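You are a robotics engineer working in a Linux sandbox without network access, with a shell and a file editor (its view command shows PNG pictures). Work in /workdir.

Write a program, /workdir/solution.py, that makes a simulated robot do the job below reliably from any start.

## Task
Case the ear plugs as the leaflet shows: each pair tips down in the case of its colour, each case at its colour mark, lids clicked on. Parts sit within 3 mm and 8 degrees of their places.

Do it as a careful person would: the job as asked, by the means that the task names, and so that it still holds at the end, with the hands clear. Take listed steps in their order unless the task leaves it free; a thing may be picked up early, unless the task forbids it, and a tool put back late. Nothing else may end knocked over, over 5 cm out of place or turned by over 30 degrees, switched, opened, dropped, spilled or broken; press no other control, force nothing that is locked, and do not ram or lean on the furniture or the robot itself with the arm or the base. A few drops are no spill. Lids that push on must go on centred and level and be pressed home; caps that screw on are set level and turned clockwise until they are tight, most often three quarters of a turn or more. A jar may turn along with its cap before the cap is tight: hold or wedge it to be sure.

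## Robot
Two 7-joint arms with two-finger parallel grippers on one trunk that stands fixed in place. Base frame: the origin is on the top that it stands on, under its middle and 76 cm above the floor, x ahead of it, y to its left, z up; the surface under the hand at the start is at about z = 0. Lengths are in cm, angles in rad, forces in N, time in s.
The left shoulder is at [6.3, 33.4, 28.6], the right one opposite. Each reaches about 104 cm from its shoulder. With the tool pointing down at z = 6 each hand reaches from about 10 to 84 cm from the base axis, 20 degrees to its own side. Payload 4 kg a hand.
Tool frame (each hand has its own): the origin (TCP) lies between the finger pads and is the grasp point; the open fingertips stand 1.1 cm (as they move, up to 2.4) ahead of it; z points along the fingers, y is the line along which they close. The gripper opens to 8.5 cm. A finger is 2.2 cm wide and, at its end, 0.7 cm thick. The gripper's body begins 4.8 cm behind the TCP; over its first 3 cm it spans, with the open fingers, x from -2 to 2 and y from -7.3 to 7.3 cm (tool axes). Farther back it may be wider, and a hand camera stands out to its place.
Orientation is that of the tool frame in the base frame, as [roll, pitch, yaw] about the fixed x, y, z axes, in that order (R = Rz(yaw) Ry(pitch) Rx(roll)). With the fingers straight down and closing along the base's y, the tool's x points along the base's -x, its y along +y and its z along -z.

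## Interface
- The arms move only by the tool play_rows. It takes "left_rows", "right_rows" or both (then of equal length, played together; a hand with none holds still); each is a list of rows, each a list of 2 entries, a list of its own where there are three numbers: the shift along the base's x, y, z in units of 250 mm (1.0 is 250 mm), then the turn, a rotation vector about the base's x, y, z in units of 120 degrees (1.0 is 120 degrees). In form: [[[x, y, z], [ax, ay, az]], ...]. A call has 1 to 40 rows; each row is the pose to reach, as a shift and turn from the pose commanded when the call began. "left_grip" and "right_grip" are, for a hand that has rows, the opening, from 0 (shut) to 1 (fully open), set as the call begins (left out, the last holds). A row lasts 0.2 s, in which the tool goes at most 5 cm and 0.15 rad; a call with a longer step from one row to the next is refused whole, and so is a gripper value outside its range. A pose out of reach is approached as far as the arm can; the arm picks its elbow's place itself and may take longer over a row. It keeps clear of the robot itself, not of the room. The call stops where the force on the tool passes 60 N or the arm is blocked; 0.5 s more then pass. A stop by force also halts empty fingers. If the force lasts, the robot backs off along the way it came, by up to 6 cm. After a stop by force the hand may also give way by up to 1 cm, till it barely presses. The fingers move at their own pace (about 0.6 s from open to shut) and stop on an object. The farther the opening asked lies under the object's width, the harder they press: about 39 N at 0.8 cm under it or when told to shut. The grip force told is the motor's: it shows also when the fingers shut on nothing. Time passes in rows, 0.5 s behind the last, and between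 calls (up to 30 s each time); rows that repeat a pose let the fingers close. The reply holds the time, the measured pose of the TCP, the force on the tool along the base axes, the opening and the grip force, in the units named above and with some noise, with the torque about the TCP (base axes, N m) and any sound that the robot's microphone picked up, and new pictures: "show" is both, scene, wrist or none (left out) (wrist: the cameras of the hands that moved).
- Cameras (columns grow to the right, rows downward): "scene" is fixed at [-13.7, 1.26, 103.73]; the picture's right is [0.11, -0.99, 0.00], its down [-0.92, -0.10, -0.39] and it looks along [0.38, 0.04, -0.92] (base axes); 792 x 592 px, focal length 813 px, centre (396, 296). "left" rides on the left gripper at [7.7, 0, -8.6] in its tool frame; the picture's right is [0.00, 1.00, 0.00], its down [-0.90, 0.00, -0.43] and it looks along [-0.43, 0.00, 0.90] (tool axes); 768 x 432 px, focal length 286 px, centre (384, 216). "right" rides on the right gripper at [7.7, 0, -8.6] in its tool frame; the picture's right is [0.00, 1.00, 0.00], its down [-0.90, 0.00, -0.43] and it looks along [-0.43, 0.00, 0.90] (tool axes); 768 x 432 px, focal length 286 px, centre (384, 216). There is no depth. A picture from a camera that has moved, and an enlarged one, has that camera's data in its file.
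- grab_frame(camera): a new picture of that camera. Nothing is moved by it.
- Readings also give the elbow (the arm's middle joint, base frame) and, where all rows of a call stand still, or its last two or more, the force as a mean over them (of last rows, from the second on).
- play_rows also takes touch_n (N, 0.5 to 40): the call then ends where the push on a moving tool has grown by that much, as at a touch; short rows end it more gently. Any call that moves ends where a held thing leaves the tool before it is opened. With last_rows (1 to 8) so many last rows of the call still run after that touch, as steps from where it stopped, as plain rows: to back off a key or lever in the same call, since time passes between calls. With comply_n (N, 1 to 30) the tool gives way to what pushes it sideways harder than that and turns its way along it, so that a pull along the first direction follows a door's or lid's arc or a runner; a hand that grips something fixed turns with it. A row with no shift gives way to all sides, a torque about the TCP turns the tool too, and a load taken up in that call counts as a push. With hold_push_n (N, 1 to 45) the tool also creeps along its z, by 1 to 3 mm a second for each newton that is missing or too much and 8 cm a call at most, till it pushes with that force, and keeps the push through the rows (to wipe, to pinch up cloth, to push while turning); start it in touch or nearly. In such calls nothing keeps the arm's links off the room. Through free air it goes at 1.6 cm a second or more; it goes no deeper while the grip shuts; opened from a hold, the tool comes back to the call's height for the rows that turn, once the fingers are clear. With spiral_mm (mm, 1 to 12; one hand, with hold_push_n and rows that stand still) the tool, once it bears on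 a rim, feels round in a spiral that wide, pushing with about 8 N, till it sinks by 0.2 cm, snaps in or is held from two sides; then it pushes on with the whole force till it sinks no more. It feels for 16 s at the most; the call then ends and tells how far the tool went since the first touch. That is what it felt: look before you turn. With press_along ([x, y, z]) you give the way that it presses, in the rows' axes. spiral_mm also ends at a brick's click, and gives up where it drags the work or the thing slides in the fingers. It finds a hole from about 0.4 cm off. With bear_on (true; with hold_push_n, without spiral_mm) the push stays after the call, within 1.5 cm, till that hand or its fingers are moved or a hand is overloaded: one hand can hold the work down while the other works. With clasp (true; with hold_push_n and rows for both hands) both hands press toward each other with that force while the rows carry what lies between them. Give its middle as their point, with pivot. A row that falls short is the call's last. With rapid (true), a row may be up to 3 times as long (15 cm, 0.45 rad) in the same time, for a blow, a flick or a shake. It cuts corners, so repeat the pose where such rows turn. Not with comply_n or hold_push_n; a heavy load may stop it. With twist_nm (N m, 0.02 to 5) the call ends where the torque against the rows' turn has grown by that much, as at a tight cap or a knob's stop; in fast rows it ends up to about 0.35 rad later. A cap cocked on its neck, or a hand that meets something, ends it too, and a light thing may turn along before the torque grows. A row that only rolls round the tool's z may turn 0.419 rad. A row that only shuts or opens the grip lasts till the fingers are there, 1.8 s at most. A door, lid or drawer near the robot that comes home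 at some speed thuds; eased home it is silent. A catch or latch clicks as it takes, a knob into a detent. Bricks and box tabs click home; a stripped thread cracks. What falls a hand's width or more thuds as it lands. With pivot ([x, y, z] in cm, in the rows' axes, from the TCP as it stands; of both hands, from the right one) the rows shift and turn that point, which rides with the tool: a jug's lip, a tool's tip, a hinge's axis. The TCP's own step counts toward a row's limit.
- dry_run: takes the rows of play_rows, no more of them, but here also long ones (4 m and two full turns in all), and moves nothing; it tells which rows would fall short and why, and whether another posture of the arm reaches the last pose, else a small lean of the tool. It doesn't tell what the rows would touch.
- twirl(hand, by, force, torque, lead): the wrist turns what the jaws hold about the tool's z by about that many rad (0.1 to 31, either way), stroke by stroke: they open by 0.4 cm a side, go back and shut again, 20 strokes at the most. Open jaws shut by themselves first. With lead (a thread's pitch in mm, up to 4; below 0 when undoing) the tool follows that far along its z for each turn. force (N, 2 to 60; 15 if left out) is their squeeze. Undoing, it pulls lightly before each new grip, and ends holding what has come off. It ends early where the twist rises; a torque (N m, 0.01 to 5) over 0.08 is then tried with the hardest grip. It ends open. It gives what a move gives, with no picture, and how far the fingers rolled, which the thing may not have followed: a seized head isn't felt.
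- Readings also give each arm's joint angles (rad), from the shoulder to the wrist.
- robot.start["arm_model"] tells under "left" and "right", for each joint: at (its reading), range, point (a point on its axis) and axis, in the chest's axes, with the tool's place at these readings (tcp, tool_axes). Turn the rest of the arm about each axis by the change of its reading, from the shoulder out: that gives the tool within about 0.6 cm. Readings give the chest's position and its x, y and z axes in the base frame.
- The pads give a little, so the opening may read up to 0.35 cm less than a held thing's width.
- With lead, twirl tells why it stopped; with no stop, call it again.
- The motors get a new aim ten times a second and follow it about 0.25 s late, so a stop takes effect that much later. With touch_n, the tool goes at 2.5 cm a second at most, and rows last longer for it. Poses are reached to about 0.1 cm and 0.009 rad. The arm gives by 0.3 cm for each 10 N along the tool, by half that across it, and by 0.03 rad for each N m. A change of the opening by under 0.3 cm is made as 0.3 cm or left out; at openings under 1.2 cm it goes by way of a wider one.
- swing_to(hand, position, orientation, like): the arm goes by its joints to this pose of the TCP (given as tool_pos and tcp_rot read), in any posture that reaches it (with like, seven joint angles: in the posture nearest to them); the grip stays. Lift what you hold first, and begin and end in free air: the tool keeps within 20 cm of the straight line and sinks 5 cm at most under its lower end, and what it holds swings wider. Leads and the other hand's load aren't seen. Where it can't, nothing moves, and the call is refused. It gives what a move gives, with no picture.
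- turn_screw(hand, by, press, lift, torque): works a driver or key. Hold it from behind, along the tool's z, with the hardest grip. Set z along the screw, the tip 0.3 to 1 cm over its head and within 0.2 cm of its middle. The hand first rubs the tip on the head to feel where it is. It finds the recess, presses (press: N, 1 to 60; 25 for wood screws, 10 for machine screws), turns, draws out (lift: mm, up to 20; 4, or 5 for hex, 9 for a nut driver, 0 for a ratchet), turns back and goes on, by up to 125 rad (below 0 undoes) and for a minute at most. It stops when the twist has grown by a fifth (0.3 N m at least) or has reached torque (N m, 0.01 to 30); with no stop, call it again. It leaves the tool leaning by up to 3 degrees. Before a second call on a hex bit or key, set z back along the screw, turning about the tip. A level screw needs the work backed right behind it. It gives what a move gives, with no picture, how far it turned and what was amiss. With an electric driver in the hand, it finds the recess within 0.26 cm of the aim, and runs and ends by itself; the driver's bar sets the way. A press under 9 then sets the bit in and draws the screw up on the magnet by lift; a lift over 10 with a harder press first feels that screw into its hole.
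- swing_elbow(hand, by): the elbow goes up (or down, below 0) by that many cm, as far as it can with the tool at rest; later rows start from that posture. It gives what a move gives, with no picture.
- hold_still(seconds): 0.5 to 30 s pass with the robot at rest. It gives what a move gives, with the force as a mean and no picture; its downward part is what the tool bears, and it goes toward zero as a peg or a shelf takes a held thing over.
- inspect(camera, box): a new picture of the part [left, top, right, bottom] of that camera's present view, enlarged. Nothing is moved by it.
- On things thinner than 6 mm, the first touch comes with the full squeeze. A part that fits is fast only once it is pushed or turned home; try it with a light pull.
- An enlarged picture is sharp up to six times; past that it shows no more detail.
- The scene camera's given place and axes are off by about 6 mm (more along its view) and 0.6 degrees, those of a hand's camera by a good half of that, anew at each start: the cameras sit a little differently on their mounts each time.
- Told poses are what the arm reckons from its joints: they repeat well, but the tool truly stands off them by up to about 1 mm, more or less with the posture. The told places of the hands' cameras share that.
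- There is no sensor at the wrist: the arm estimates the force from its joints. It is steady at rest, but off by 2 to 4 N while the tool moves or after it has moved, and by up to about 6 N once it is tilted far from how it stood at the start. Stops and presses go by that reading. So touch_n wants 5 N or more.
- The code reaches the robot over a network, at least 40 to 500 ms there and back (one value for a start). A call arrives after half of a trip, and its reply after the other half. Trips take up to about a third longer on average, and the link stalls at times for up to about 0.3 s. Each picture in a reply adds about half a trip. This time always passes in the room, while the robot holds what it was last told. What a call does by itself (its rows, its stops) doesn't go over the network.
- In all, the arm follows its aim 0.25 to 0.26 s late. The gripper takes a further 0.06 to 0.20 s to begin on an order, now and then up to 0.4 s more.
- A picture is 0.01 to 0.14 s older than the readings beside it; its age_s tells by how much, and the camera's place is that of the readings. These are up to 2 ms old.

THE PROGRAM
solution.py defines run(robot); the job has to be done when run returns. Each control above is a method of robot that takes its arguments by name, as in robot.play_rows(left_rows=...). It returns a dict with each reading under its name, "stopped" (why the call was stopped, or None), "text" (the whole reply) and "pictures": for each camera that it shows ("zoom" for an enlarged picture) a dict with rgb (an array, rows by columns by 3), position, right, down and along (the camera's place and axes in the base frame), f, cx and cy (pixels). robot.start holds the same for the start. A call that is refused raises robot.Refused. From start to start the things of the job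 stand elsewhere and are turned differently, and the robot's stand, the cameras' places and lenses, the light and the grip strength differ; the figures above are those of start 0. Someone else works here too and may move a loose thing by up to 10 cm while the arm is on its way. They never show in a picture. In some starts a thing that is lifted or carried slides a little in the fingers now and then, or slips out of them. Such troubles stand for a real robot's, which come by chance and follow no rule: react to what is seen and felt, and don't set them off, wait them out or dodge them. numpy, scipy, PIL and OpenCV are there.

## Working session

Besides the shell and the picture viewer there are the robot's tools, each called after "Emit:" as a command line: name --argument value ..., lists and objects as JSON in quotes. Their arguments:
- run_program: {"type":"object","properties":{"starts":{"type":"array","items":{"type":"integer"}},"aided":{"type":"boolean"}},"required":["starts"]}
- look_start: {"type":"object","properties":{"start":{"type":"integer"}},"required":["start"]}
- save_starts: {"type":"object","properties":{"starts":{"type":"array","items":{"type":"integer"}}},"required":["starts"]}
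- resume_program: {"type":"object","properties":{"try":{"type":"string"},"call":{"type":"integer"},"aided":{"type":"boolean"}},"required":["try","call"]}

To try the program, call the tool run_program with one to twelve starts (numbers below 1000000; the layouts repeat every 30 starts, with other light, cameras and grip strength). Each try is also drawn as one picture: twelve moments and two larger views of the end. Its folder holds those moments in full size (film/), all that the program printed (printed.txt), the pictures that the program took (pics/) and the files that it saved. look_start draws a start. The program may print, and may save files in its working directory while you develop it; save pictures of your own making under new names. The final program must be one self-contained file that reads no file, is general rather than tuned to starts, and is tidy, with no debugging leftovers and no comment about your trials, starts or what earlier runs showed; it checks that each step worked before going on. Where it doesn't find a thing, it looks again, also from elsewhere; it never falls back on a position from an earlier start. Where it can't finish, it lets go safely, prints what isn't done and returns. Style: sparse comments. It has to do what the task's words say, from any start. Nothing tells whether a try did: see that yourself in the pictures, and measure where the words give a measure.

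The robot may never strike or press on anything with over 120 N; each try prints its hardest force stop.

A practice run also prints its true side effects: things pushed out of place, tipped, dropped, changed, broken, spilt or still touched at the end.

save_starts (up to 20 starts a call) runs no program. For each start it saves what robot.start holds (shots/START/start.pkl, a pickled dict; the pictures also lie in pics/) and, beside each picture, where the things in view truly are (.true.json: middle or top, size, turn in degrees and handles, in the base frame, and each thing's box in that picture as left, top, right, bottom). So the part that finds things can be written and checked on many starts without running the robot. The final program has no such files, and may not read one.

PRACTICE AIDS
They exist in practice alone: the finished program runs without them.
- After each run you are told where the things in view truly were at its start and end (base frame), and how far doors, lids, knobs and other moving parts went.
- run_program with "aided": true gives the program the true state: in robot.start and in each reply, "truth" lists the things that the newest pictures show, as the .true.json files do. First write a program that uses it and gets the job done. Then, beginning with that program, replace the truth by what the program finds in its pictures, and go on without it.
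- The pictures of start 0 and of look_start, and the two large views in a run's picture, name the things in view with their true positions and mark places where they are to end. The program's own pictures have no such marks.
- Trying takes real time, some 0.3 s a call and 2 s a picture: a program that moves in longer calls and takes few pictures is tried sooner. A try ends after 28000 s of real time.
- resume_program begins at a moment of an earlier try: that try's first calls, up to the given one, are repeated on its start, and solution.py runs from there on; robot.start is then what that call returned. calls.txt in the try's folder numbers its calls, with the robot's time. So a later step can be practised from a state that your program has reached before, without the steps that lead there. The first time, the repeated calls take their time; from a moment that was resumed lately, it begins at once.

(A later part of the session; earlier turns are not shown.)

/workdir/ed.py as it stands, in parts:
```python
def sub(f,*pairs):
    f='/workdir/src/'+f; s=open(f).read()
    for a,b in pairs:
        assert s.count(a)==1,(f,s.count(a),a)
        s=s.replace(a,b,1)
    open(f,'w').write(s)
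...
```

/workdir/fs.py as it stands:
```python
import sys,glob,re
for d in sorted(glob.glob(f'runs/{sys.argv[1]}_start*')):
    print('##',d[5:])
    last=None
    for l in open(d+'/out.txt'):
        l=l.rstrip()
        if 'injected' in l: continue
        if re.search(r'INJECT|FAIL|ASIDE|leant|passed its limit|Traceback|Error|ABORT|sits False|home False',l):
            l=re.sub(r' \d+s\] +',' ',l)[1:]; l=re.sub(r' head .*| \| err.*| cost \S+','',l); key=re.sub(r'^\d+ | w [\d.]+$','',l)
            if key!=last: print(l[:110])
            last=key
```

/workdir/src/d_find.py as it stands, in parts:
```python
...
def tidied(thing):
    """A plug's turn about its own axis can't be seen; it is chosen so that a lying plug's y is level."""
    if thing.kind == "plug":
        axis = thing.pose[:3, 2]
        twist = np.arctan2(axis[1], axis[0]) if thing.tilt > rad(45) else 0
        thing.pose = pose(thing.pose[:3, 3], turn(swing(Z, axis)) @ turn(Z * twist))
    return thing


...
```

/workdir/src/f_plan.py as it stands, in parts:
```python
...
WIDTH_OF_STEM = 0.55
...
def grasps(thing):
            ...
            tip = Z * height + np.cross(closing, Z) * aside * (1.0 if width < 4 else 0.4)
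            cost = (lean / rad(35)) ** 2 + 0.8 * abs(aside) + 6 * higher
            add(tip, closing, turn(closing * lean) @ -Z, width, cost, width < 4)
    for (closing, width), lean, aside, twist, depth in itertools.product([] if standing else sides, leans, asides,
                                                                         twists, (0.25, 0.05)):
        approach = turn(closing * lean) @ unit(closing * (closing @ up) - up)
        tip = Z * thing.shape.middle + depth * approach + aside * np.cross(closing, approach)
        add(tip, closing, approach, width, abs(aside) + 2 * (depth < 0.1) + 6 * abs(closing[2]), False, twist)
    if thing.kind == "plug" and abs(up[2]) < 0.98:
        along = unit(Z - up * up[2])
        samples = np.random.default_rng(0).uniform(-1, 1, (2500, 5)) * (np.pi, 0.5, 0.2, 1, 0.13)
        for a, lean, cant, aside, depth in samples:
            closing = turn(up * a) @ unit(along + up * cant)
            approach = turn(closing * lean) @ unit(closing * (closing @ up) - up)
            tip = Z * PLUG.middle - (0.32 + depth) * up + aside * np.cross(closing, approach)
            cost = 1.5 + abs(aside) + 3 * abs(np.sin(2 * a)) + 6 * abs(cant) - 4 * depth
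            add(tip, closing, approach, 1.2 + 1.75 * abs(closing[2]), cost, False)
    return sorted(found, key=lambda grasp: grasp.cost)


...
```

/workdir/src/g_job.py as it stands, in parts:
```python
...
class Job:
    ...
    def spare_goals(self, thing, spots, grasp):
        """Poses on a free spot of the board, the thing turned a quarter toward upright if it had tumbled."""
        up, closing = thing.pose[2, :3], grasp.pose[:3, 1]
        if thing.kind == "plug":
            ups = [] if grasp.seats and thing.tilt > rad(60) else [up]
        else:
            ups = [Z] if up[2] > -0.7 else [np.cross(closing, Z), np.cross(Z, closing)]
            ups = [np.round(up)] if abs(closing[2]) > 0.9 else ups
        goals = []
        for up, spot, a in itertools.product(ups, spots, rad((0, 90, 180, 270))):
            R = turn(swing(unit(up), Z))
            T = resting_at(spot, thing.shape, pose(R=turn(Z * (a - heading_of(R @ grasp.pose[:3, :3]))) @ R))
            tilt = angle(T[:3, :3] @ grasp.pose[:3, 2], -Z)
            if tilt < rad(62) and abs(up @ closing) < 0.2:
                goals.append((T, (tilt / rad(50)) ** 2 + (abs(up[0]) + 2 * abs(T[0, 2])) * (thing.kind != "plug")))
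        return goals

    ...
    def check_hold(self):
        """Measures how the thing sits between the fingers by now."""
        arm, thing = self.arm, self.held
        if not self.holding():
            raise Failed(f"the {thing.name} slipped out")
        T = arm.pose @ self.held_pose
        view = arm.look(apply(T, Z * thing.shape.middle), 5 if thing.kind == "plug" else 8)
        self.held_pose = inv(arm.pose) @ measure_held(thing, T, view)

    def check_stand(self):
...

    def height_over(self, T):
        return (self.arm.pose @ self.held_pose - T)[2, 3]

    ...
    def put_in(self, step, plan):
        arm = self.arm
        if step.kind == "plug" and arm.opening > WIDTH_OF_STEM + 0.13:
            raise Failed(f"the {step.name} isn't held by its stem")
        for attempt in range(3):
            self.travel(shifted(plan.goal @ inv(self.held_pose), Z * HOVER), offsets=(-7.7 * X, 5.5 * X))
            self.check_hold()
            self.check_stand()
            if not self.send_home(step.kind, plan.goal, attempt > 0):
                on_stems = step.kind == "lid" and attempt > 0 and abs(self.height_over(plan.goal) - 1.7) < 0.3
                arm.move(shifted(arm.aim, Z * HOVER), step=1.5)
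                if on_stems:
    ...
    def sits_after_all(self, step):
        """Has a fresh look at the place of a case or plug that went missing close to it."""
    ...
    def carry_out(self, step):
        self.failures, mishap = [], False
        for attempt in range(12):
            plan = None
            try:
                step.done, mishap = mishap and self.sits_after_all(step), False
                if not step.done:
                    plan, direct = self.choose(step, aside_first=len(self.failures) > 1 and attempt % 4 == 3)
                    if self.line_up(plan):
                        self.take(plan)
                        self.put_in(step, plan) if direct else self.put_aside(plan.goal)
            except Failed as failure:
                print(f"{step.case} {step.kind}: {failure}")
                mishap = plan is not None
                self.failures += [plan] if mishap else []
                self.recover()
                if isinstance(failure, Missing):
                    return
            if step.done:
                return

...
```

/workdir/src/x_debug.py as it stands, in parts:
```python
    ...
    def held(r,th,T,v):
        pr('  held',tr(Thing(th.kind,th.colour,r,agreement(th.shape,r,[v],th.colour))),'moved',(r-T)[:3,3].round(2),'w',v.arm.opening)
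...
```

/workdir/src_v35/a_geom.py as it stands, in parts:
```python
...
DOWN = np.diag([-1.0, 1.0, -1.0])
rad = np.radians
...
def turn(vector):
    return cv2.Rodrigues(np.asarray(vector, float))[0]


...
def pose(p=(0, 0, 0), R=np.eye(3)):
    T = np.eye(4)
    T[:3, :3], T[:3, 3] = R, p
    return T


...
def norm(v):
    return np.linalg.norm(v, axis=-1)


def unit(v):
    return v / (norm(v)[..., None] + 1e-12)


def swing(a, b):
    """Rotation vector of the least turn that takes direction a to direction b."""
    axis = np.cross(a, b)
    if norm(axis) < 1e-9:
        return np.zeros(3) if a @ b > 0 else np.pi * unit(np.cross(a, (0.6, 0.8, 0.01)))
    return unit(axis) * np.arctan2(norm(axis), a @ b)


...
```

Emit:
run_program --starts '[23,24,25,26]' --aided true

```text
start 23: the program ran to its end; ended at 1586 s after 1273 calls; force stops 0; side effects: none; picture: runs/045_start23/film.png
truly, at the start (base frame, cm): sample case middle [25.2, 33.0, 2.1], turned -83.0 degrees; sample ear plug middle [22.4, -25.9, 2.4], turned 110.0 degrees; sample ear plug middle [32.7, -19.0, 2.6], turned -90.0 degrees; sample case middle [32.4, 20.4, 2.1], turned -101.0 degrees; sample ear plug middle [29.0, -16.9, 2.4], turned -124.0 degrees; sample ear plug middle [31.2, -36.6, 0.6], turned -167.0 degrees; sample case middle [37.0, 30.2, 2.1], turned -79.0 degrees; sample ear plug middle [22.7, -29.5, 1.5], turned 137.0 degrees; sample ear plug middle [32.7, -23.2, 2.6], turned -90.0 degrees; sample case middle [20.0, 25.0, 2.0], turned 17.0 degrees; sample ear plug middle [22.9, -22.3, 2.4], turned 141.0 degrees; sample ear plug middle [37.8, -24.9, 2.4], turned 139.0 degrees; sample case lid middle [40.0, 16.6, 2.1], turned 96.0 degrees; sample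 case lid middle [40.3, 4.4, 2.1], turned -96.0 degrees; sample case lid middle [40.3, -4.4, 2.1], turned -87.0 degrees; sample case lid middle [40.3, -13.2, 2.1], turned -92.0 degrees
truly, at the end (base frame, cm): sample case middle [30.6, 9.4, 3.5], turned -90.0 degrees; sample ear plug middle [30.5, 10.5, 4.4], turned -88.0 degrees; sample case middle [30.5, 3.1, 3.5], turned -90.0 degrees; sample case middle [30.5, -3.1, 3.5], turned -90.0 degrees; sample ear plug middle [30.4, -2.0, 4.4], turned 121.0 degrees; sample ear plug middle [30.5, -4.3, 4.4], turned -95.0 degrees; sample case middle [30.5, -9.3, 3.5], turned 90.0 degrees; sample ear plug middle [30.5, -10.5, 4.4], turned -142.0 degrees; sample ear plug middle [30.4, -8.2, 4.4], turned 137.0 degrees; sample case lid middle [30.5, 3.1, 5.3], turned 90.0 degrees; sample case lid middle [30.6, 9.4, 5.3], turned -90.0 degrees; sample case lid middle [30.5, -9.3, 5.3], turned -90.0 degrees; sample case lid middle [40.3, -13.2, 2.1], turned -92.0 degrees; mobile phone middle [25.3, -65.5, 32.4], turned -112.0 degrees; camera head middle [30.3, -59.6, 38.6], turned to -0.0 degrees (shut -45.0, open 45.0); camera swivel arm middle [30.6, -58.5, 38.3], turned to -0.0 degrees (shut -90.0, open 90.0)
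truly, parts that move: right mouse button slides from 0 (shut) to 1 (open) mm: -0 at the start, -0 to -0 on the way, -0 at the end; mouse wheel turns from 0 (shut) to 360 (open) degrees: -0 at the start, -0 to -0 on the way, -0 at the end; left mouse button slides from 0 (shut) to 1 (open) mm: -0 at the start, -0 to -0 on the way, -0 at the end; camera head turns from -45 (shut) to 45 (open) degrees: -0 at the start, -0 to -0 on the way, -0 at the end; camera swivel arm turns from -90 (shut) to 90 (open) degrees: -0 at the start, -0 to -0 on the way, -0 at the end
red plug: injected
purple plug: injected
purple plug: no purple plug is in sight
purple plug: no purple plug is in sight
Not done: purple plug, purple lid

start 24: the program ran to its end; ended at 1750 s after 1339 calls; force stops 0; side effects: none; picture: runs/045_start24/film.png
truly, at the start (base frame, cm): sample case middle [18.1, 22.4, 2.1], turned -69.0 degrees; sample ear plug middle [17.9, -34.6, 2.4], turned 171.0 degrees; sample ear plug middle [33.6, -24.7, 2.4], turned 154.0 degrees; sample case middle [28.2, 12.6, 2.1], turned -111.0 degrees; sample ear plug middle [17.2, -22.0, 2.4], turned -43.0 degrees; sample ear plug middle [24.5, -37.9, 2.4], turned -51.0 degrees; sample case middle [24.9, 23.2, 2.1], turned -62.0 degrees; sample ear plug middle [20.8, -41.1, 1.5], turned 41.0 degrees; sample ear plug middle [27.7, -28.2, 2.6], turned -90.0 degrees; sample case middle [13.9, 10.2, 1.6], turned 94.0 degrees; sample ear plug middle [17.6, -26.9, 2.4], turned 2.0 degrees; sample ear plug middle [33.5, -33.1, 2.4], turned -104.0 degrees; sample case lid middle [35.3, 8.2, 2.1], turned -86.0 degrees; sample case lid middle [36.4, -0.1, 2.1], turned 10.0 degrees; sample case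 lid middle [35.3, -9.4, 2.1], turned -87.0 degrees; sample case lid middle [39.0, -19.0, 2.1], turned -74.0 degrees
truly, at the end (base frame, cm): sample case middle [25.5, 4.3, 3.5], turned -90.0 degrees; sample ear plug middle [25.5, 3.1, 4.4], turned 78.0 degrees; sample case middle [25.5, -1.9, 3.5], turned -90.0 degrees; sample ear plug middle [25.5, -0.7, 4.4], turned -48.0 degrees; sample ear plug middle [25.6, -3.0, 4.4], turned -47.0 degrees; sample case middle [25.5, -8.1, 3.5], turned -90.0 degrees; sample ear plug middle [25.5, -7.0, 4.4], turned 135.0 degrees; sample ear plug middle [24.3, 15.5, 2.4], turned 120.0 degrees; sample case middle [25.5, -14.4, 3.5], turned 90.0 degrees; sample ear plug middle [25.5, -15.5, 4.4], turned -86.0 degrees; sample ear plug middle [25.5, -13.2, 4.4], turned -101.0 degrees; sample case lid middle [25.5, -14.4, 5.4], turned -90.0 degrees; sample case lid middle [25.5, 4.3, 5.4], turned 90.0 degrees; sample case lid middle [35.3, -9.4, 2.1], turned -87.0 degrees; sample case lid middle [25.5, -1.9, 5.3], turned -90.0 degrees; camera swivel arm middle [25.6, -63.5, 38.3], turned to -0.0 degrees (shut -90.0, open 90.0)
truly, parts that move: camera swivel arm turns from -90 (shut) to 90 (open) degrees: -0 at the start, -0 to -0 on the way, -0 at the end
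teal plug: injected
purple plug: injected
purple plug: injected
purple plug: injected
purple plug: the purple plug can't be got at
purple plug: the purple plug isn't held by its stem
purple plug: the purple plug isn't held by its stem
purple plug: the purple plug isn't held by its stem
purple plug: the purple plug isn't held by its stem
purple plug: the purple plug isn't held by its stem
purple plug: the purple plug isn't held by its stem
Not done: purple plug, purple lid

start 25: the program ran to its end; ended at 1113 s after 856 calls; force stops 0; side effects: none; picture: runs/045_start25/film.png
truly, at the start (base frame, cm): sample case middle [17.6, 29.0, 2.1], turned 4.0 degrees; sample ear plug middle [14.1, -33.4, 1.5], turned 86.0 degrees; sample ear plug middle [32.3, -25.9, 2.4], turned -87.0 degrees; sample case middle [28.7, 16.3, 2.1], turned 82.0 degrees; sample ear plug middle [18.1, -24.2, 2.4], turned 37.0 degrees; sample ear plug middle [24.3, -37.9, 2.4], turned 79.0 degrees; sample case middle [29.4, 26.5, 2.1], turned -133.0 degrees; sample ear plug middle [21.8, -41.3, 1.5], turned 149.0 degrees; sample ear plug middle [27.7, -28.2, 2.6], turned -90.0 degrees; sample case middle [17.9, 17.1, 2.1], turned -82.0 degrees; sample ear plug middle [17.8, -28.0, 2.4], turned -102.0 degrees; sample ear plug middle [24.1, -34.6, 2.4], turned 172.0 degrees; sample case lid middle [35.8, 12.7, 2.1], turned -91.0 degrees; sample case lid middle [36.7, 4.8, 2.1], turned 86.0 degrees; sample case lid middle [35.3, -9.4, 2.1], turned -87.0 degrees; sample case lid middle [36.7, -19.1, 2.1], turned 125.0 degrees
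truly, at the end (base frame, cm): sample case middle [25.5, 4.3, 3.5], turned 90.0 degrees; sample ear plug middle [25.5, 3.1, 4.4], turned 16.0 degrees; sample ear plug middle [25.5, 5.5, 4.4], turned -82.0 degrees; sample case middle [25.5, -1.9, 3.5], turned 90.0 degrees; sample ear plug middle [25.6, -0.7, 4.4], turned -47.0 degrees; sample ear plug middle [25.5, -3.0, 4.4], turned 78.0 degrees; sample case middle [25.6, -8.2, 3.5], turned -90.0 degrees; sample ear plug middle [25.6, -7.0, 4.4], turned 136.0 degrees; sample ear plug middle [25.6, -9.3, 4.4], turned -106.0 degrees; sample case middle [25.6, -14.4, 3.5], turned -90.0 degrees; sample ear plug middle [25.5, -13.2, 4.4], turned 169.0 degrees; sample ear plug middle [25.5, -15.5, 4.4], turned 89.0 degrees; sample case lid middle [25.5, -1.9, 5.3], turned -90.0 degrees; sample case lid middle [25.6, -14.4, 5.3], turned 90.0 degrees; sample case lid middle [25.6, -8.2, 5.3], turned -90.0 degrees; sample case lid middle [25.5, 4.3, 5.3], turned 90.0 degrees
red plug: injected
red plug: injected
purple plug: the left arm didn't get there: stopped in row 4 (left hand): the held thing left the tool; the commanded pose is now the measured one
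purple plug: injected
All done.

start 26: the program ran to its end; ended at 1320 s after 835 calls; force stops 0; side effects: none; picture: runs/045_start26/film.png
truly, at the start (base frame, cm): sample case middle [27.1, 37.6, 2.1], turned 26.0 degrees; sample ear plug middle [24.3, -25.1, 2.4], turned 139.0 degrees; sample ear plug middle [36.3, -11.6, 2.4], turned 15.0 degrees; sample case middle [33.3, 22.7, 2.1], turned 128.0 degrees; sample ear plug middle [23.9, -11.7, 2.4], turned -100.0 degrees; sample ear plug middle [29.3, -27.6, 2.4], turned -86.0 degrees; sample case middle [34.6, 35.7, 2.1], turned -59.0 degrees; sample ear plug middle [21.3, -28.3, 2.4], turned -97.0 degrees; sample ear plug middle [35.6, -19.6, 2.4], turned 124.0 degrees; sample case middle [19.6, 24.8, 1.9], turned -3.0 degrees; sample ear plug middle [22.5, -19.9, 2.4], turned -19.0 degrees; sample ear plug middle [32.7, -22.4, 2.6], turned -90.0 degrees; sample case lid middle [40.3, 18.2, 2.1], turned -86.0 degrees; sample case lid middle [40.3, 9.4, 2.1], turned -96.0 degrees; sample case lid middle [40.3, 0.6, 2.1], turned -87.0 degrees; sample case lid middle [41.1, -9.1, 2.1], turned -87.0 degrees
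truly, at the end (base frame, cm): sample case middle [30.6, 14.3, 3.5], turned 90.0 degrees; sample ear plug middle [30.6, 13.2, 4.4], turned 138.0 degrees; sample ear plug middle [30.6, 15.5, 4.4], turned 74.0 degrees; sample case middle [30.5, 8.1, 3.5], turned 90.0 degrees; sample ear plug middle [30.5, 6.9, 4.4], turned 11.0 degrees; sample ear plug middle [30.5, 9.3, 4.4], turned 5.0 degrees; sample case middle [30.5, 1.9, 3.5], turned -90.0 degrees; sample ear plug middle [30.5, 3.0, 4.4], turned -105.0 degrees; sample ear plug middle [30.4, 0.7, 4.4], turned 58.0 degrees; sample case middle [30.5, -4.3, 3.5], turned -90.0 degrees; sample ear plug middle [30.5, -3.1, 4.4], turned -23.0 degrees; sample ear plug middle [30.5, -5.4, 4.4], turned 171.0 degrees; sample case lid middle [30.5, 8.1, 5.3], turned -90.0 degrees; sample case lid middle [30.6, 14.3, 5.3], turned -90.0 degrees; sample case lid middle [30.5, 1.9, 5.3], turned -90.0 degrees; sample case lid middle [30.5, -4.3, 5.4], turned -90.0 degrees
purple case: the purple case isn't where it was
purple plug: injected
white plug: injected
white plug: injected
white plug: injected
All done.
```

```bash
cd /workdir; python3 fs.py 045; grep -n "purple" runs/045_start24/out.txt | tail -42 | cut -c1-190
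```

```text
## 045_start23
235 INJECT at [28.9  5.1 10.4]
388 plan right ASIDE open 2.7 at [ 31.  -36.6   0.6]
457 INJECT at [30.4 -4.5 10.7]
493 sits False [0.06 0.2 ] purple plug [30.39 -2.07  4.4 ] tilt 0 sc 0.56
594 plan right ASIDE open 2.7 at [ 22.6 -29.6   1.5]
902 FAIL no purple plug is in sight w 8.53
## 045_start24
286 INJECT at [ 20.7 -14.3  10.4]
384 INJECT at [ 22.5 -26.5  10.5]
432 INJECT at [ 24.2 -24.7  10.5]
504 INJECT at [ 25.4 -10.6  10.7]
540 sits False [ 0.04 -0.24] purple plug [25.56 -9.18  4.4 ] tilt 0 sc 0.61
571 FAIL the purple plug can't be got at w 8.53
606 FAIL the purple plug isn't held by its stem w 0.76
645 sits False [ 0.01 -0.19] purple plug [25.57 -9.22  4.4 ] tilt 0 sc 0.60
653 plan left ASIDE open 2.0 at [24.4 15.7  2.5]
689 FAIL the purple plug isn't held by its stem w 0.89
727 sits False [-0.02 -0.2 ] purple plug [25.57 -9.2   4.4 ] tilt 0 sc 0.63
746 FAIL the purple plug isn't held by its stem w 0.89
785 sits False [-0.02 -0.18] purple plug [25.56 -9.23  4.4 ] tilt 0 sc 0.61
805 FAIL the purple plug isn't held by its stem w 0.89
843 sits False [ 0.07 -0.22] purple plug [25.57 -9.2   4.4 ] tilt 0 sc 0.60
851 plan left ASIDE open 2.0 at [24.4 15.7  2.5]
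885 FAIL the purple plug isn't held by its stem w 0.84
924 sits False [ 0.05 -0.19] purple plug [25.57 -9.22  4.4 ] tilt 0 sc 0.55
945 FAIL the purple plug isn't held by its stem w 0.89
986 sits False [-0.04 -0.21] purple plug [25.57 -9.19  4.4 ] tilt 0 sc 0.57
1004 plan left ASIDE open 2.7 at [24.4 15.8  2.4]
1068 plan left ASIDE open 2.7 at [24.4 15.7  2.5]
1078 plan left ASIDE open 2.7 at [24.4 15.8  2.4]
1089 plan left ASIDE open 2.7 at [24.3 15.7  2.5]
1100 plan left ASIDE open 2.7 at [24.4 15.8  2.5]
1111 plan left ASIDE open 2.7 at [24.4 15.7  2.4]
1122 plan left ASIDE open 2.7 at [24.4 15.8  2.4]
1133 plan left ASIDE open 2.7 at [24.3 15.7  2.5]
1144 plan left ASIDE open 2.7 at [24.5 15.8  2.6]
1166 plan left ASIDE open 2.7 at [24.4 15.7  2.5]
1177 plan left ASIDE open 2.7 at [24.4 15.6  2.4]
1199 plan left ASIDE open 2.7 at [24.4 15.6  2.5]
1319 home False 0.34 off [ 0.   -0.09]
## 045_start25
254 INJECT at [ 19.1 -18.3  10.6]
304 INJECT at [24.8 -0.6 10.4]
339 sits False [-0.02 -0.16] red plug [25.49  3.09  4.4 ] tilt 0 sc 0.60
521 FAIL the left arm didn't get there: stopped in row 4 (left hand): the held thing left the tool; the comman
567 INJECT at [ 25.6 -12.3  10.7]
602 sits False [ 0.04 -0.16] purple plug [25.47 -9.3   4.4 ] tilt 0 sc 0.64
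## 045_start26
120 FAIL the purple case isn't where it was w 4.68
404 INJECT at [ 29.2 -23.2  10.4]
481 INJECT at [ 28.5 -14.6  10.4]
529 INJECT at [ 30.8 -18.5  10.4]
578 INJECT at [ 29.2 -16.1  10.7]
613 plan left ASIDE open 2.0 at [ 28.5 -14.5   2.4]
128:[609 786s]   held purple plug [24.38 15.68  5.78] tilt 7 sc 0.76 | err [ 0.08 -0.12  0.18] ttilt 178 dyaw 0.0 moved [ 0.01  0.   -0.2 ] w 0.76
132:[645 832s]   sits False [ 0.01 -0.19] purple plug [25.57 -9.22  4.4 ] tilt 0 sc 0.60 | err [ 0.07 -2.32  0.  ] ttilt 0 dyaw 0.0
135:[661 856s]   seen purple plug [24.38 15.91  2.52] tilt 0 sc 0.94 | err [0.08 0.11 0.12] ttilt 180 dyaw 0.0
137:[669 865s]   held purple plug [28.44 15.68  5.65] tilt 7 sc 0.64 | err [ 0.04  0.08 -0.15] ttilt 173 dyaw 0.0 moved [ 0.04  0.   -0.31] w 0.84
140:[684 886s]   seen purple plug [28.33 15.79  2.4 ] tilt 0 sc 0.73 | err [ 0.03  0.09 -0.  ] ttilt 180 dyaw 0.0
142:[689 894s]   FAIL the purple plug isn't held by its stem w 0.89
143:[692 896s]   held purple plug [24.44 15.74  5.82] tilt 0 sc 0.62 | err [ 0.14  0.04 -0.18] ttilt 177 dyaw 0.0 moved [ 0.05  0.03 -0.13] w 0.89
146:[727 940s]   sits False [-0.02 -0.2 ] purple plug [25.57 -9.2   4.4 ] tilt 0 sc 0.63 | err [ 0.07 -2.3  -0.  ] ttilt 0 dyaw 0.0
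149:[741 962s]   seen purple plug [24.29 15.64  2.4 ] tilt 0 sc 0.72 | err [-0.01  0.04 -0.  ] ttilt 180 dyaw 0.0
151:[746 970s]   FAIL the purple plug isn't held by its stem w 0.89
152:[749 972s]   held purple plug [24.42 15.73  5.83] tilt 0 sc 0.62 | err [ 0.02  0.03 -0.17] ttilt 178 dyaw 0.0 moved [ 0.01  0.03 -0.15] w 0.89
155:[785 1017s]   sits False [-0.02 -0.18] purple plug [25.56 -9.23  4.4 ] tilt 0 sc 0.61 | err [ 0.06 -2.33 -0.  ] ttilt 0 dyaw 0.0
158:[800 1042s]   seen purple plug [24.36 15.7   2.4 ] tilt 0 sc 0.72 | err [ 0.06  0.1  -0.  ] ttilt 180 dyaw 0.0
160:[805 1050s]   FAIL the purple plug isn't held by its stem w 0.89
161:[808 1052s]   held purple plug [24.42 15.69  5.84] tilt 0 sc 0.70 | err [ 0.02 -0.01 -0.16] ttilt 178 dyaw 0.0 moved [ 0.    0.   -0.14] w 0.89
164:[843 1094s]   sits False [ 0.07 -0.22] purple plug [25.57 -9.2   4.4 ] tilt 0 sc 0.60 | err [ 0.07 -2.3   0.  ] ttilt 0 dyaw 0.0
167:[858 1114s]   seen purple plug [24.38 15.71  2.45] tilt 0 sc 0.81 | err [0.08 0.01 0.05] ttilt 180 dyaw 0.0
169:[866 1123s]   held purple plug [28.38 15.74  5.8 ] tilt 0 sc 0.69 | err [-0.02  0.04 -0.1 ] ttilt 178 dyaw 0.0 moved [-0.    0.02 -0.17] w 0.89
172:[880 1143s]   seen purple plug [28.36 15.6   2.45] tilt 0 sc 0.82 | err [ 0.06 -0.    0.05] ttilt 180 dyaw 0.0
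174:[885 1151s]   FAIL the purple plug isn't held by its stem w 0.84
175:[888 1153s]   held purple plug [24.39 15.72  5.81] tilt 0 sc 0.73 | err [-0.01  0.02 -0.19] ttilt 180 dyaw 0.0 moved [ 0.03 -0.01 -0.15] w 0.84
178:[924 1199s]   sits False [ 0.05 -0.19] purple plug [25.57 -9.22  4.4 ] tilt 0 sc 0.55 | err [ 0.07 -2.32  0.  ] ttilt 0 dyaw 0.0
181:[940 1229s]   seen purple plug [24.43 15.7   2.45] tilt 0 sc 0.92 | err [0.03 0.   0.05] ttilt 180 dyaw 0.0
183:[945 1236s]   FAIL the purple plug isn't held by its stem w 0.89
184:[948 1238s]   held purple plug [24.4  15.66  5.63] tilt 0 sc 0.76 | err [ 0.    0.06 -0.27] ttilt 180 dyaw 0.0 moved [-0.   -0.   -0.32] w 0.89
187:[986 1288s]   sits False [-0.04 -0.21] purple plug [25.57 -9.19  4.4 ] tilt 0 sc 0.57 | err [ 0.07 -2.29  0.  ] ttilt 0 dyaw 0.0
190:[1001 1316s]   seen purple plug [24.36 15.77  2.37] tilt 178 sc 0.97 | err [ 0.06  0.07 -0.03] ttilt 180 dyaw 0.0
193:[1012 1329s]   seen purple plug [24.35 15.71  2.48] tilt 178 sc 0.99 | err [0.05 0.01 0.08] ttilt 180 dyaw 0.0
213:[1065 1399s] == purple plug
215:[1075 1410s]   seen purple plug [24.39 15.76  2.39] tilt 178 sc 0.98 | err [ 0.09  0.06 -0.01] ttilt 180 dyaw 0.0
218:[1086 1423s]   seen purple plug [24.35 15.74  2.48] tilt 178 sc 0.99 | err [0.05 0.04 0.08] ttilt 180 dyaw 0.0
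221:[1097 1436s]   seen purple plug [24.42 15.79  2.47] tilt 178 sc 0.98 | err [0.12 0.09 0.07] ttilt 180 dyaw 0.0
224:[1108 1449s]   seen purple plug [24.37 15.72  2.36] tilt 178 sc 0.99 | err [ 0.07  0.02 -0.04] ttilt 180 dyaw 0.0
227:[1119 1462s]   seen purple plug [24.38 15.75  2.39] tilt 178 sc 0.97 | err [ 0.08  0.05 -0.01] ttilt 180 dyaw 0.0
230:[1130 1476s]   seen purple plug [24.34 15.74  2.54] tilt 178 sc 0.99 | err [0.04 0.04 0.14] ttilt 180 dyaw 0.0
233:[1141 1489s]   seen purple plug [24.46 15.77  2.55] tilt 179 sc 0.98 | err [0.16 0.07 0.15] ttilt 180 dyaw 0.0
236:[1150 1495s]   seen purple plug [24.36 15.78  2.35] tilt 178 sc 0.98 | err [ 0.06  0.08 -0.05] ttilt 180 dyaw 0.0
238:[1158 1504s]   held purple plug [24.39 15.65  5.99] tilt 179 sc 0.65 | err [-0.01  0.05 -0.01] ttilt 176 dyaw 0.0 moved [-0.   -0.03  0.06] w 1.05
241:[1174 1526s]   seen purple plug [24.36 15.58  2.42] tilt 178 sc 0.99 | err [ 0.06 -0.02  0.02] ttilt 180 dyaw 0.0
244:[1185 1538s]   seen purple plug [24.4  15.61  2.42] tilt 178 sc 0.98 | err [0.1  0.01 0.02] ttilt 180 dyaw 0.0
247:[1196 1552s]   seen purple plug [24.36 15.58  2.46] tilt 178 sc 0.99 | err [ 0.06 -0.02  0.06] ttilt 180 dyaw 0.0
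250:[1207 1564s]   seen purple plug [24.41 15.62  2.45] tilt 178 sc 0.98 | err [0.11 0.02 0.05] ttilt 180 dyaw 0.0
```

```bash
cd /workdir; grep -n "" runs/045_start23/out.txt | sed -n '/INJECT/,$p' | sed -n '/== purple plug/,/== white plug/p' | cut -c1-170 | head -50
```

```text
96:[438 509s] == purple plug
97:[441 509s]   plan right direct cost 2.1 open 2.0 at [ 32.5 -23.3   2.5] head -90>-90 lean 0>0
98:[450 529s]   seen purple plug [ 32.54 -23.33   2.48] tilt 0 sc 0.89 | err [-0.16 -0.13 -0.12] ttilt 0 dyaw 0.0
99:[454 534s]   shut 0.51 [-0.2, 2.4, 0.7]
100:[457 538s]   INJECT at [30.4 -4.5 10.7]
101:[460 542s]   shut 0.0 [-1.4, -0.6, -0.6]
102:[460 542s]   FAIL injected w 0.0
103:[490 572s] cal right [29.2  -0.11  3.1 ] 0.77 [ 0.26 -0.18  0.71] [ 0.001 -0.004  0.005]
104:[493 575s]   sits False [0.06 0.2 ] purple plug [30.39 -2.07  4.4 ] tilt 0 sc 0.56 | err [-0.11  2.23  0.  ] ttilt 0 dyaw 0.0
105:[499 587s]   shut 0.0 [-1.7, 0.1, 0.0]
106:[534 641s] cal left [29.16 -0.07  3.1 ] 0.84 [ 0.37 -0.22  0.66] [ 0.     0.001 -0.005]
107:[559 658s]   seen clear lid [39.88 16.48  2.14] tilt 0 sc 0.91 | err [-0.12 -0.12  0.04] ttilt 0 dyaw -0.2
108:[559 658s] stock wp0.95 cl0.88 pp0.88 wp0.88 cl0.82 cl0.81 cl0.77 leaflet [17.1 13.5]
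109:[591 698s] stock wp0.95 cl0.92 pp0.88 wp0.88 cl0.86 cl0.84 cl0.82 leaflet [17.1 13.6]
110:[594 698s]   plan right ASIDE cost 2.7 open 2.7 at [ 22.6 -29.6   1.5] head -168>-180 lean 20>20
111:[601 721s]   seen purple plug [ 22.44 -29.52   1.5 ] tilt 80 sc 0.86 | err [-0.26 -0.02  0.  ] ttilt 79 dyaw 0.0
112:[605 726s]   shut 0.99 [-2.2, -0.7, -0.8]
113:[610 734s]   held purple plug [29.37 20.91  5.09] tilt 80 sc 0.53 | err [-0.13 -0.09 -0.01] ttilt 79 dyaw 0.0 moved [ 0.   -0.02  0.04] w 0.99
114:[613 739s]   lower short -0.08 off [-0.    0.01] stand [29.2  -0.11]
115:[648 780s] stock cl0.91 wp0.89 pp0.86 wp0.86 cl0.84 cl0.81 cl0.77 leaflet [17.1 13.5]
116:[678 820s] stock cl0.92 wp0.89 wp0.86 cl0.85 pp0.85 cl0.85 cl0.81 leaflet [17.1 13.6]
117:[681 820s]   plan right direct cost 4.1 open 2.0 at [29.4 20.9  1.5] head -183>-225 lean 30>50
118:[689 836s]   seen purple plug [29.53 20.86  1.5 ] tilt 80 sc 0.91 | err [ 0.03 -0.14 -0.  ] ttilt 79 dyaw 0.0
119:[693 841s]   shut 0.51 [0.2, 0.8, 3.0]
120:[701 850s]   held purple plug [22.65 -2.01  8.52] tilt 0 sc 0.56 | err [-0.05 -0.01  0.12] ttilt 2 dyaw 0.0 moved [-0.   -0.    0.05] w 0.51
121:[702 850s]   stand unseen 0.2
122:[705 855s]   lower short -0.01 off [0.01 0.01] stand [29.2  -0.11]
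123:[705 855s]   home True -0.01 off [0.01 0.01]
124:[708 858s]   sits True [-0.06 -0.02] purple plug [30.39 -2.07  4.4 ] tilt 0 sc 0.84 | err [-0.01 -0.07  0.  ] ttilt 0 dyaw 0.0
125:[708 858s] == purple plug
126:[742 901s]   seen clear lid [39.9  16.45  2.13] tilt 0 sc 0.93 | err [-0.1  -0.15  0.03] ttilt 0 dyaw -0.0
127:[742 901s] stock cl0.89 wp0.86 wp0.86 cl0.85 cl0.82 cl0.80 leaflet [17.1 13.5]
128:[774 941s]   seen clear lid [ 40.27 -13.41   1.15] tilt 0 sc 0.71 | err [-0.03 -0.21 -0.95] ttilt 0 dyaw 0.1
129:[774 941s] stock cl0.87 wp0.86 wp0.86 cl0.84 cl0.83 cl0.80 leaflet [17.1 13.6]
130:[806 982s] stock cl0.92 wp0.89 wp0.89 cl0.83 cl0.83 cl0.82 leaflet [17.1 13.5]
131:[838 1023s]   seen clear lid [ 40.09 -13.23   2.11] tilt 0 sc 0.75 | err [-0.21 -0.03  0.01] ttilt 0 dyaw -0.2
132:[838 1023s] stock cl0.91 wp0.89 wp0.89 cl0.86 cl0.82 cl0.79 leaflet [17.1 13.6]
133:[870 1066s] stock cl0.92 cl0.90 wp0.86 wp0.84 cl0.79 cl0.79 leaflet [17.1 13.5]
134:[902 1107s]   seen clear lid [ 40.06 -13.19   2.14] tilt 0 sc 0.78 | err [-0.24  0.01  0.04] ttilt 0 dyaw -0.1
135:[902 1107s] stock wp0.86 cl0.86 cl0.86 wp0.84 cl0.79 cl0.79 leaflet [17.1 13.6]
136:[902 1107s]   FAIL no purple plug is in sight w 8.53
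137:[904 1112s] == white plug
155:[957 1192s] == purple plug
156:[989 1230s]   seen clear lid [39.89 16.45  2.11] tilt 0 sc 0.87 | err [-0.11 -0.15  0.01] ttilt 0 dyaw -0.1
157:[989 1230s] stock cl0.92 cl0.83 cl0.79 cl0.77 leaflet [17.1 13.5]
158:[1021 1270s]   seen clear lid [ 40.06 -13.2    2.08] tilt 0 sc 0.85 | err [-0.24 -0.   -0.02] ttilt 0 dyaw 0.1
159:[1021 1270s] stock cl0.94 cl0.85 cl0.79 cl0.77 leaflet [17.1 13.6]
160:[1053 1309s]   seen clear lid [39.91 16.45  2.14] tilt 0 sc 0.84 | err [-0.09 -0.15  0.04] ttilt 0 dyaw -0.1
161:[1053 1309s] stock cl0.92 cl0.84 cl0.80 cl0.79 leaflet [17.1 13.5]
162:[1085 1350s] stock cl0.89 cl0.83 cl0.82 cl0.80 leaflet [17.1 13.6]
```

```bash
cd /workdir; sed -n '/^def settled/,/^def search/p' src/d_find.py; sed -n 112,128p runs/045_start24/out.txt | cut -c1-200; sed -n 186,197p runs/045_start24/out.txt | cut -c1-200
```

```text
def settled(thing, views):
    """Refits a thing as resting in the usual way, and keeps that if it fits about as well."""
    floors = np.array([0, BOARD_TOP, STAND_TOP, STAND_TOP - POCKET_DEPTH + 2.3])
    lying = thing.kind == "plug" and rad(65) < thing.tilt < rad(100)
    if lying:
        rise = min(floors + 0.6 - thing.centre[2], key=abs)
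        step = np.r_[0, 0, rise, unit(np.cross(Z, thing.pose[:3, 2])) * (rad(80) - thing.tilt)]
        play = (3, 3, 1e-3, 5e-3, 5e-3, 1)
    elif thing.tilt < rad(12 if thing.kind == "lid" else 7):
        step, play = np.r_[0, 0, 0, swing(thing.pose[:3, 2], Z)], (3, 3, 3, 1e-4, 1e-4, 1)
    else:
        return tidied(thing)
    refit = partial(fit, thing.shape, views=views, colour=thing.colour, reaches=(0.3, 0.15, 0.1, 0.07))
    T, score = refit(nudged(thing.pose, step, thing.centre), play=play)
    if score > thing.score - (0.2 if thing.kind == "lid" else 0.08):
        for depth in [] if lying else floors - T[2, 3]:
            if 0 < depth < 0.35:
                T = refit(shifted(T, Z * depth), play=FLAT)[0]
        thing.pose, thing.score = T, max(score, thing.score)
    return tidied(thing)


def recognise(kind, colour, centre, yaw, views, tumbled=False):
    """The thing that fits the views best near a place."""
    best = Thing(kind, colour, pose(centre))
    reaches = (0.6, 0.4, 0.25, 0.15, 0.1) if kind == "plug" else (0.9, 0.6, 0.4, 0.25, 0.15, 0.1)
    for start in resting_poses(kind, centre, yaw, tumbled):
        found = Thing(kind, colour, *fit(SHAPES[kind], start, views, colour, reaches))
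        if kind != "plug" and found.tilt > rad(45):
            found.score -= 0.2
        if found.score > best.score and norm(found.centre - centre) < 2.2:
            best = found
        if best.score > 0.85:
            break
    return settled(best, views)


def search(kind, colour, count, chart, views, floors, tumbled):
[497 642s]   seen purple plug [ 27.81 -28.17   2.48] tilt 0 sc 0.91 | err [ 0.11  0.03 -0.12] ttilt 0 dyaw 0.0
[501 648s]   shut 0.51 [1.0, 0.3, 3.6]
[504 653s]   INJECT at [ 25.4 -10.6  10.7]
[507 657s]   shut 0.0 [1.1, 0.6, 1.0]
[507 657s]   FAIL injected w 0.0
[537 693s] cal left [24.36 -4.93  3.1 ] 0.89 [ 0.26 -0.02 -0.53] [-0.001  0.004  0.002]
[540 697s]   sits False [ 0.04 -0.24] purple plug [25.56 -9.18  4.4 ] tilt 0 sc 0.61 | err [ 0.06 -2.28 -0.  ] ttilt 0 dyaw 0.0
[544 704s]   shut 0.0 [0.4, 1.5, 2.8]
[571 728s]   seen clear lid [35.4   8.25  2.05] tilt 0 sc 0.72 | err [ 0.1   0.05 -0.05] ttilt 0 dyaw -0.2
[571 728s] stock wp0.94 cl0.93 cl0.86 cl0.83 cl0.82 wp0.74 pp0.73 leaflet [17.3 14. ]
[571 728s]   FAIL the purple plug can't be got at w 8.53
[592 759s] stock cl0.93 wp0.91 cl0.89 cl0.86 cl0.85 wp0.71 pp0.69 leaflet [17.3 14. ]
[595 759s]   plan left direct cost 1.5 open 2.0 at [ 25.5 -13.1   4.6] head -270>-270 lean 0>0
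[601 773s]   seen purple plug [ 25.58 -13.16   4.73] tilt 7 sc 0.83 | err [ 0.08 -0.06  0.33] ttilt 180 dyaw 0.0
[605 780s]   shut 0.76 [1.6, 0.6, 2.8]
[606 781s]   FAIL the purple plug isn't held by its stem w 0.76
[609 786s]   held purple plug [24.38 15.68  5.78] tilt 7 sc 0.76 | err [ 0.08 -0.12  0.18] ttilt 178 dyaw 0.0 moved [ 0.01  0.   -0.2 ] w 0.76
[983 1284s] cal left [24.37 -4.94  3.1 ] 0.85 [ 0.26 -0.02 -0.53] [-0.001  0.004  0.002]
[986 1288s]   sits False [-0.04 -0.21] purple plug [25.57 -9.19  4.4 ] tilt 0 sc 0.57 | err [ 0.07 -2.29  0.  ] ttilt 0 dyaw 0.0
[990 1295s]   shut 0.0 [1.3, 0.0, 2.5]
[994 1296s]   plan left direct cost 1.5 open 2.0 at [24.4 15.7  2.5] head -150>-270 lean 10>10
[1001 1316s]   seen purple plug [24.36 15.77  2.37] tilt 178 sc 0.97 | err [ 0.06  0.07 -0.03] ttilt 180 dyaw 0.0
[1001 1316s]   replan
[1004 1316s]   plan left ASIDE cost 0.3 open 2.7 at [24.4 15.8  2.4] head -331>-360 lean 10>10
[1012 1329s]   seen purple plug [24.35 15.71  2.48] tilt 178 sc 0.99 | err [0.05 0.01 0.08] ttilt 180 dyaw 0.0
[1012 1329s]   replan
[1012 1329s] == white plug
[1015 1329s]   plan left direct cost 1.2 open 2.0 at [ 33.5 -33.1   2.4] head -270>-270 lean 10>10
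[1022 1343s]   seen white plug [ 33.63 -33.08   2.4 ] tilt 0 sc 0.94 | err [ 0.13  0.02 -0.  ] ttilt 0 dyaw 0.0
```

```bash
cd /workdir; python3 - <<'E'
from ed import *
sub('d_find.py',('''        thing.pose = pose(thing.pose[:3, 3], turn(swing(Z, axis)) @ turn(Z * twist))
''','''        R = turn(swing(Z, axis)) @ turn(Z * twist) if thing.tilt < rad(160) else turn(swing(-Z, axis)) @ DOWN
        thing.pose = pose(thing.pose[:3, 3], R)
'''))
sub('f_plan.py',('''abs(up[2]) < 0.98:
        along = unit(Z - up * up[2])
''','''thing.tilt > rad(12):
        along = unit(np.cross(Y, up))
'''),('3 * abs(np.sin(2 * a))','6 * abs(closing[2]) * norm(closing[:2])'))
sub('g_job.py',('''        if thing.kind == "plug":
            ups = [] if''','''        if thing.kind == "plug" and up[2] < -0.9:
            ups = [turn(closing * a) @ up for a in (0.6, -0.6)]
        elif thing.kind == "plug":
            ups = [] if'''),
('''the thing turned a quarter toward upright if it had tumbled."""''','''the thing turned toward upright if it had tumbled."""'''),
('''    def height_over(self, T):''','''    def misgripped(self):
        return self.held.kind == "plug" and self.arm.opening > WIDTH_OF_STEM + 0.13

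    def height_over(self, T):'''),
('''        if step.kind == "plug" and arm.opening > WIDTH_OF_STEM + 0.13:
''','''        if self.misgripped():
'''),
('''            T = arm.pose @ self.held_pose
            for goal in [rest''','''            T = arm.pose @ self.held_pose
            if self.misgripped() and abs(T[2, 2]) > 0.9:  # perhaps upside down; set down askew, it topples
                T = pose(R=turn(arm.pose[:3, 1] * (0.5 if arm.pose[2, 0] < 0.2 else -0.5))) @ T
            for goal in [rest'''),
('''                step.done, mishap = mishap and self.sits_after_all(step), False
''','''                for twin in self.steps:
                    if mishap and twin.name == step.name and not twin.done:
                        twin.done = self.sits_after_all(twin)
                mishap = False
'''))
E
./mk.sh; awk 'length>120' src/[a-w]_*.py; sed -n '/^def resting_poses/,/^def /p' src/d_find.py
```

```text
1725 solution.py
def resting_poses(kind, centre, yaw, tumbled):
    """The ways a thing with its middle about there may stand or lie."""
    if kind == "plug":
        turns = [np.eye(3)] + [turn(Z * a) @ turn(Y * rad(80)) for a in rad(np.arange(0, 360, 40))]
        if tumbled:
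            turns += [turn(Z * a) @ turn(Y * tilt) for tilt in rad((45, 145)) for a in rad(np.arange(0, 360, 90))]
    else:
        sides = [np.zeros(3)] + ([X * np.pi / 2, -X * np.pi / 2] if tumbled else [])
        turns = [turn(Z * (yaw + a)) @ turn(side) for side in sides for a in (0, 0.5, -0.5, np.pi / 2)]
        if tumbled:
            turns += [turn(Z * a) @ turn(Y * np.pi / 2) for a in rad(np.arange(0, 360, 45))]
    return [pose(centre - R[:, 2] * SHAPES[kind].middle, R) for R in turns]


def tidied(thing):
```

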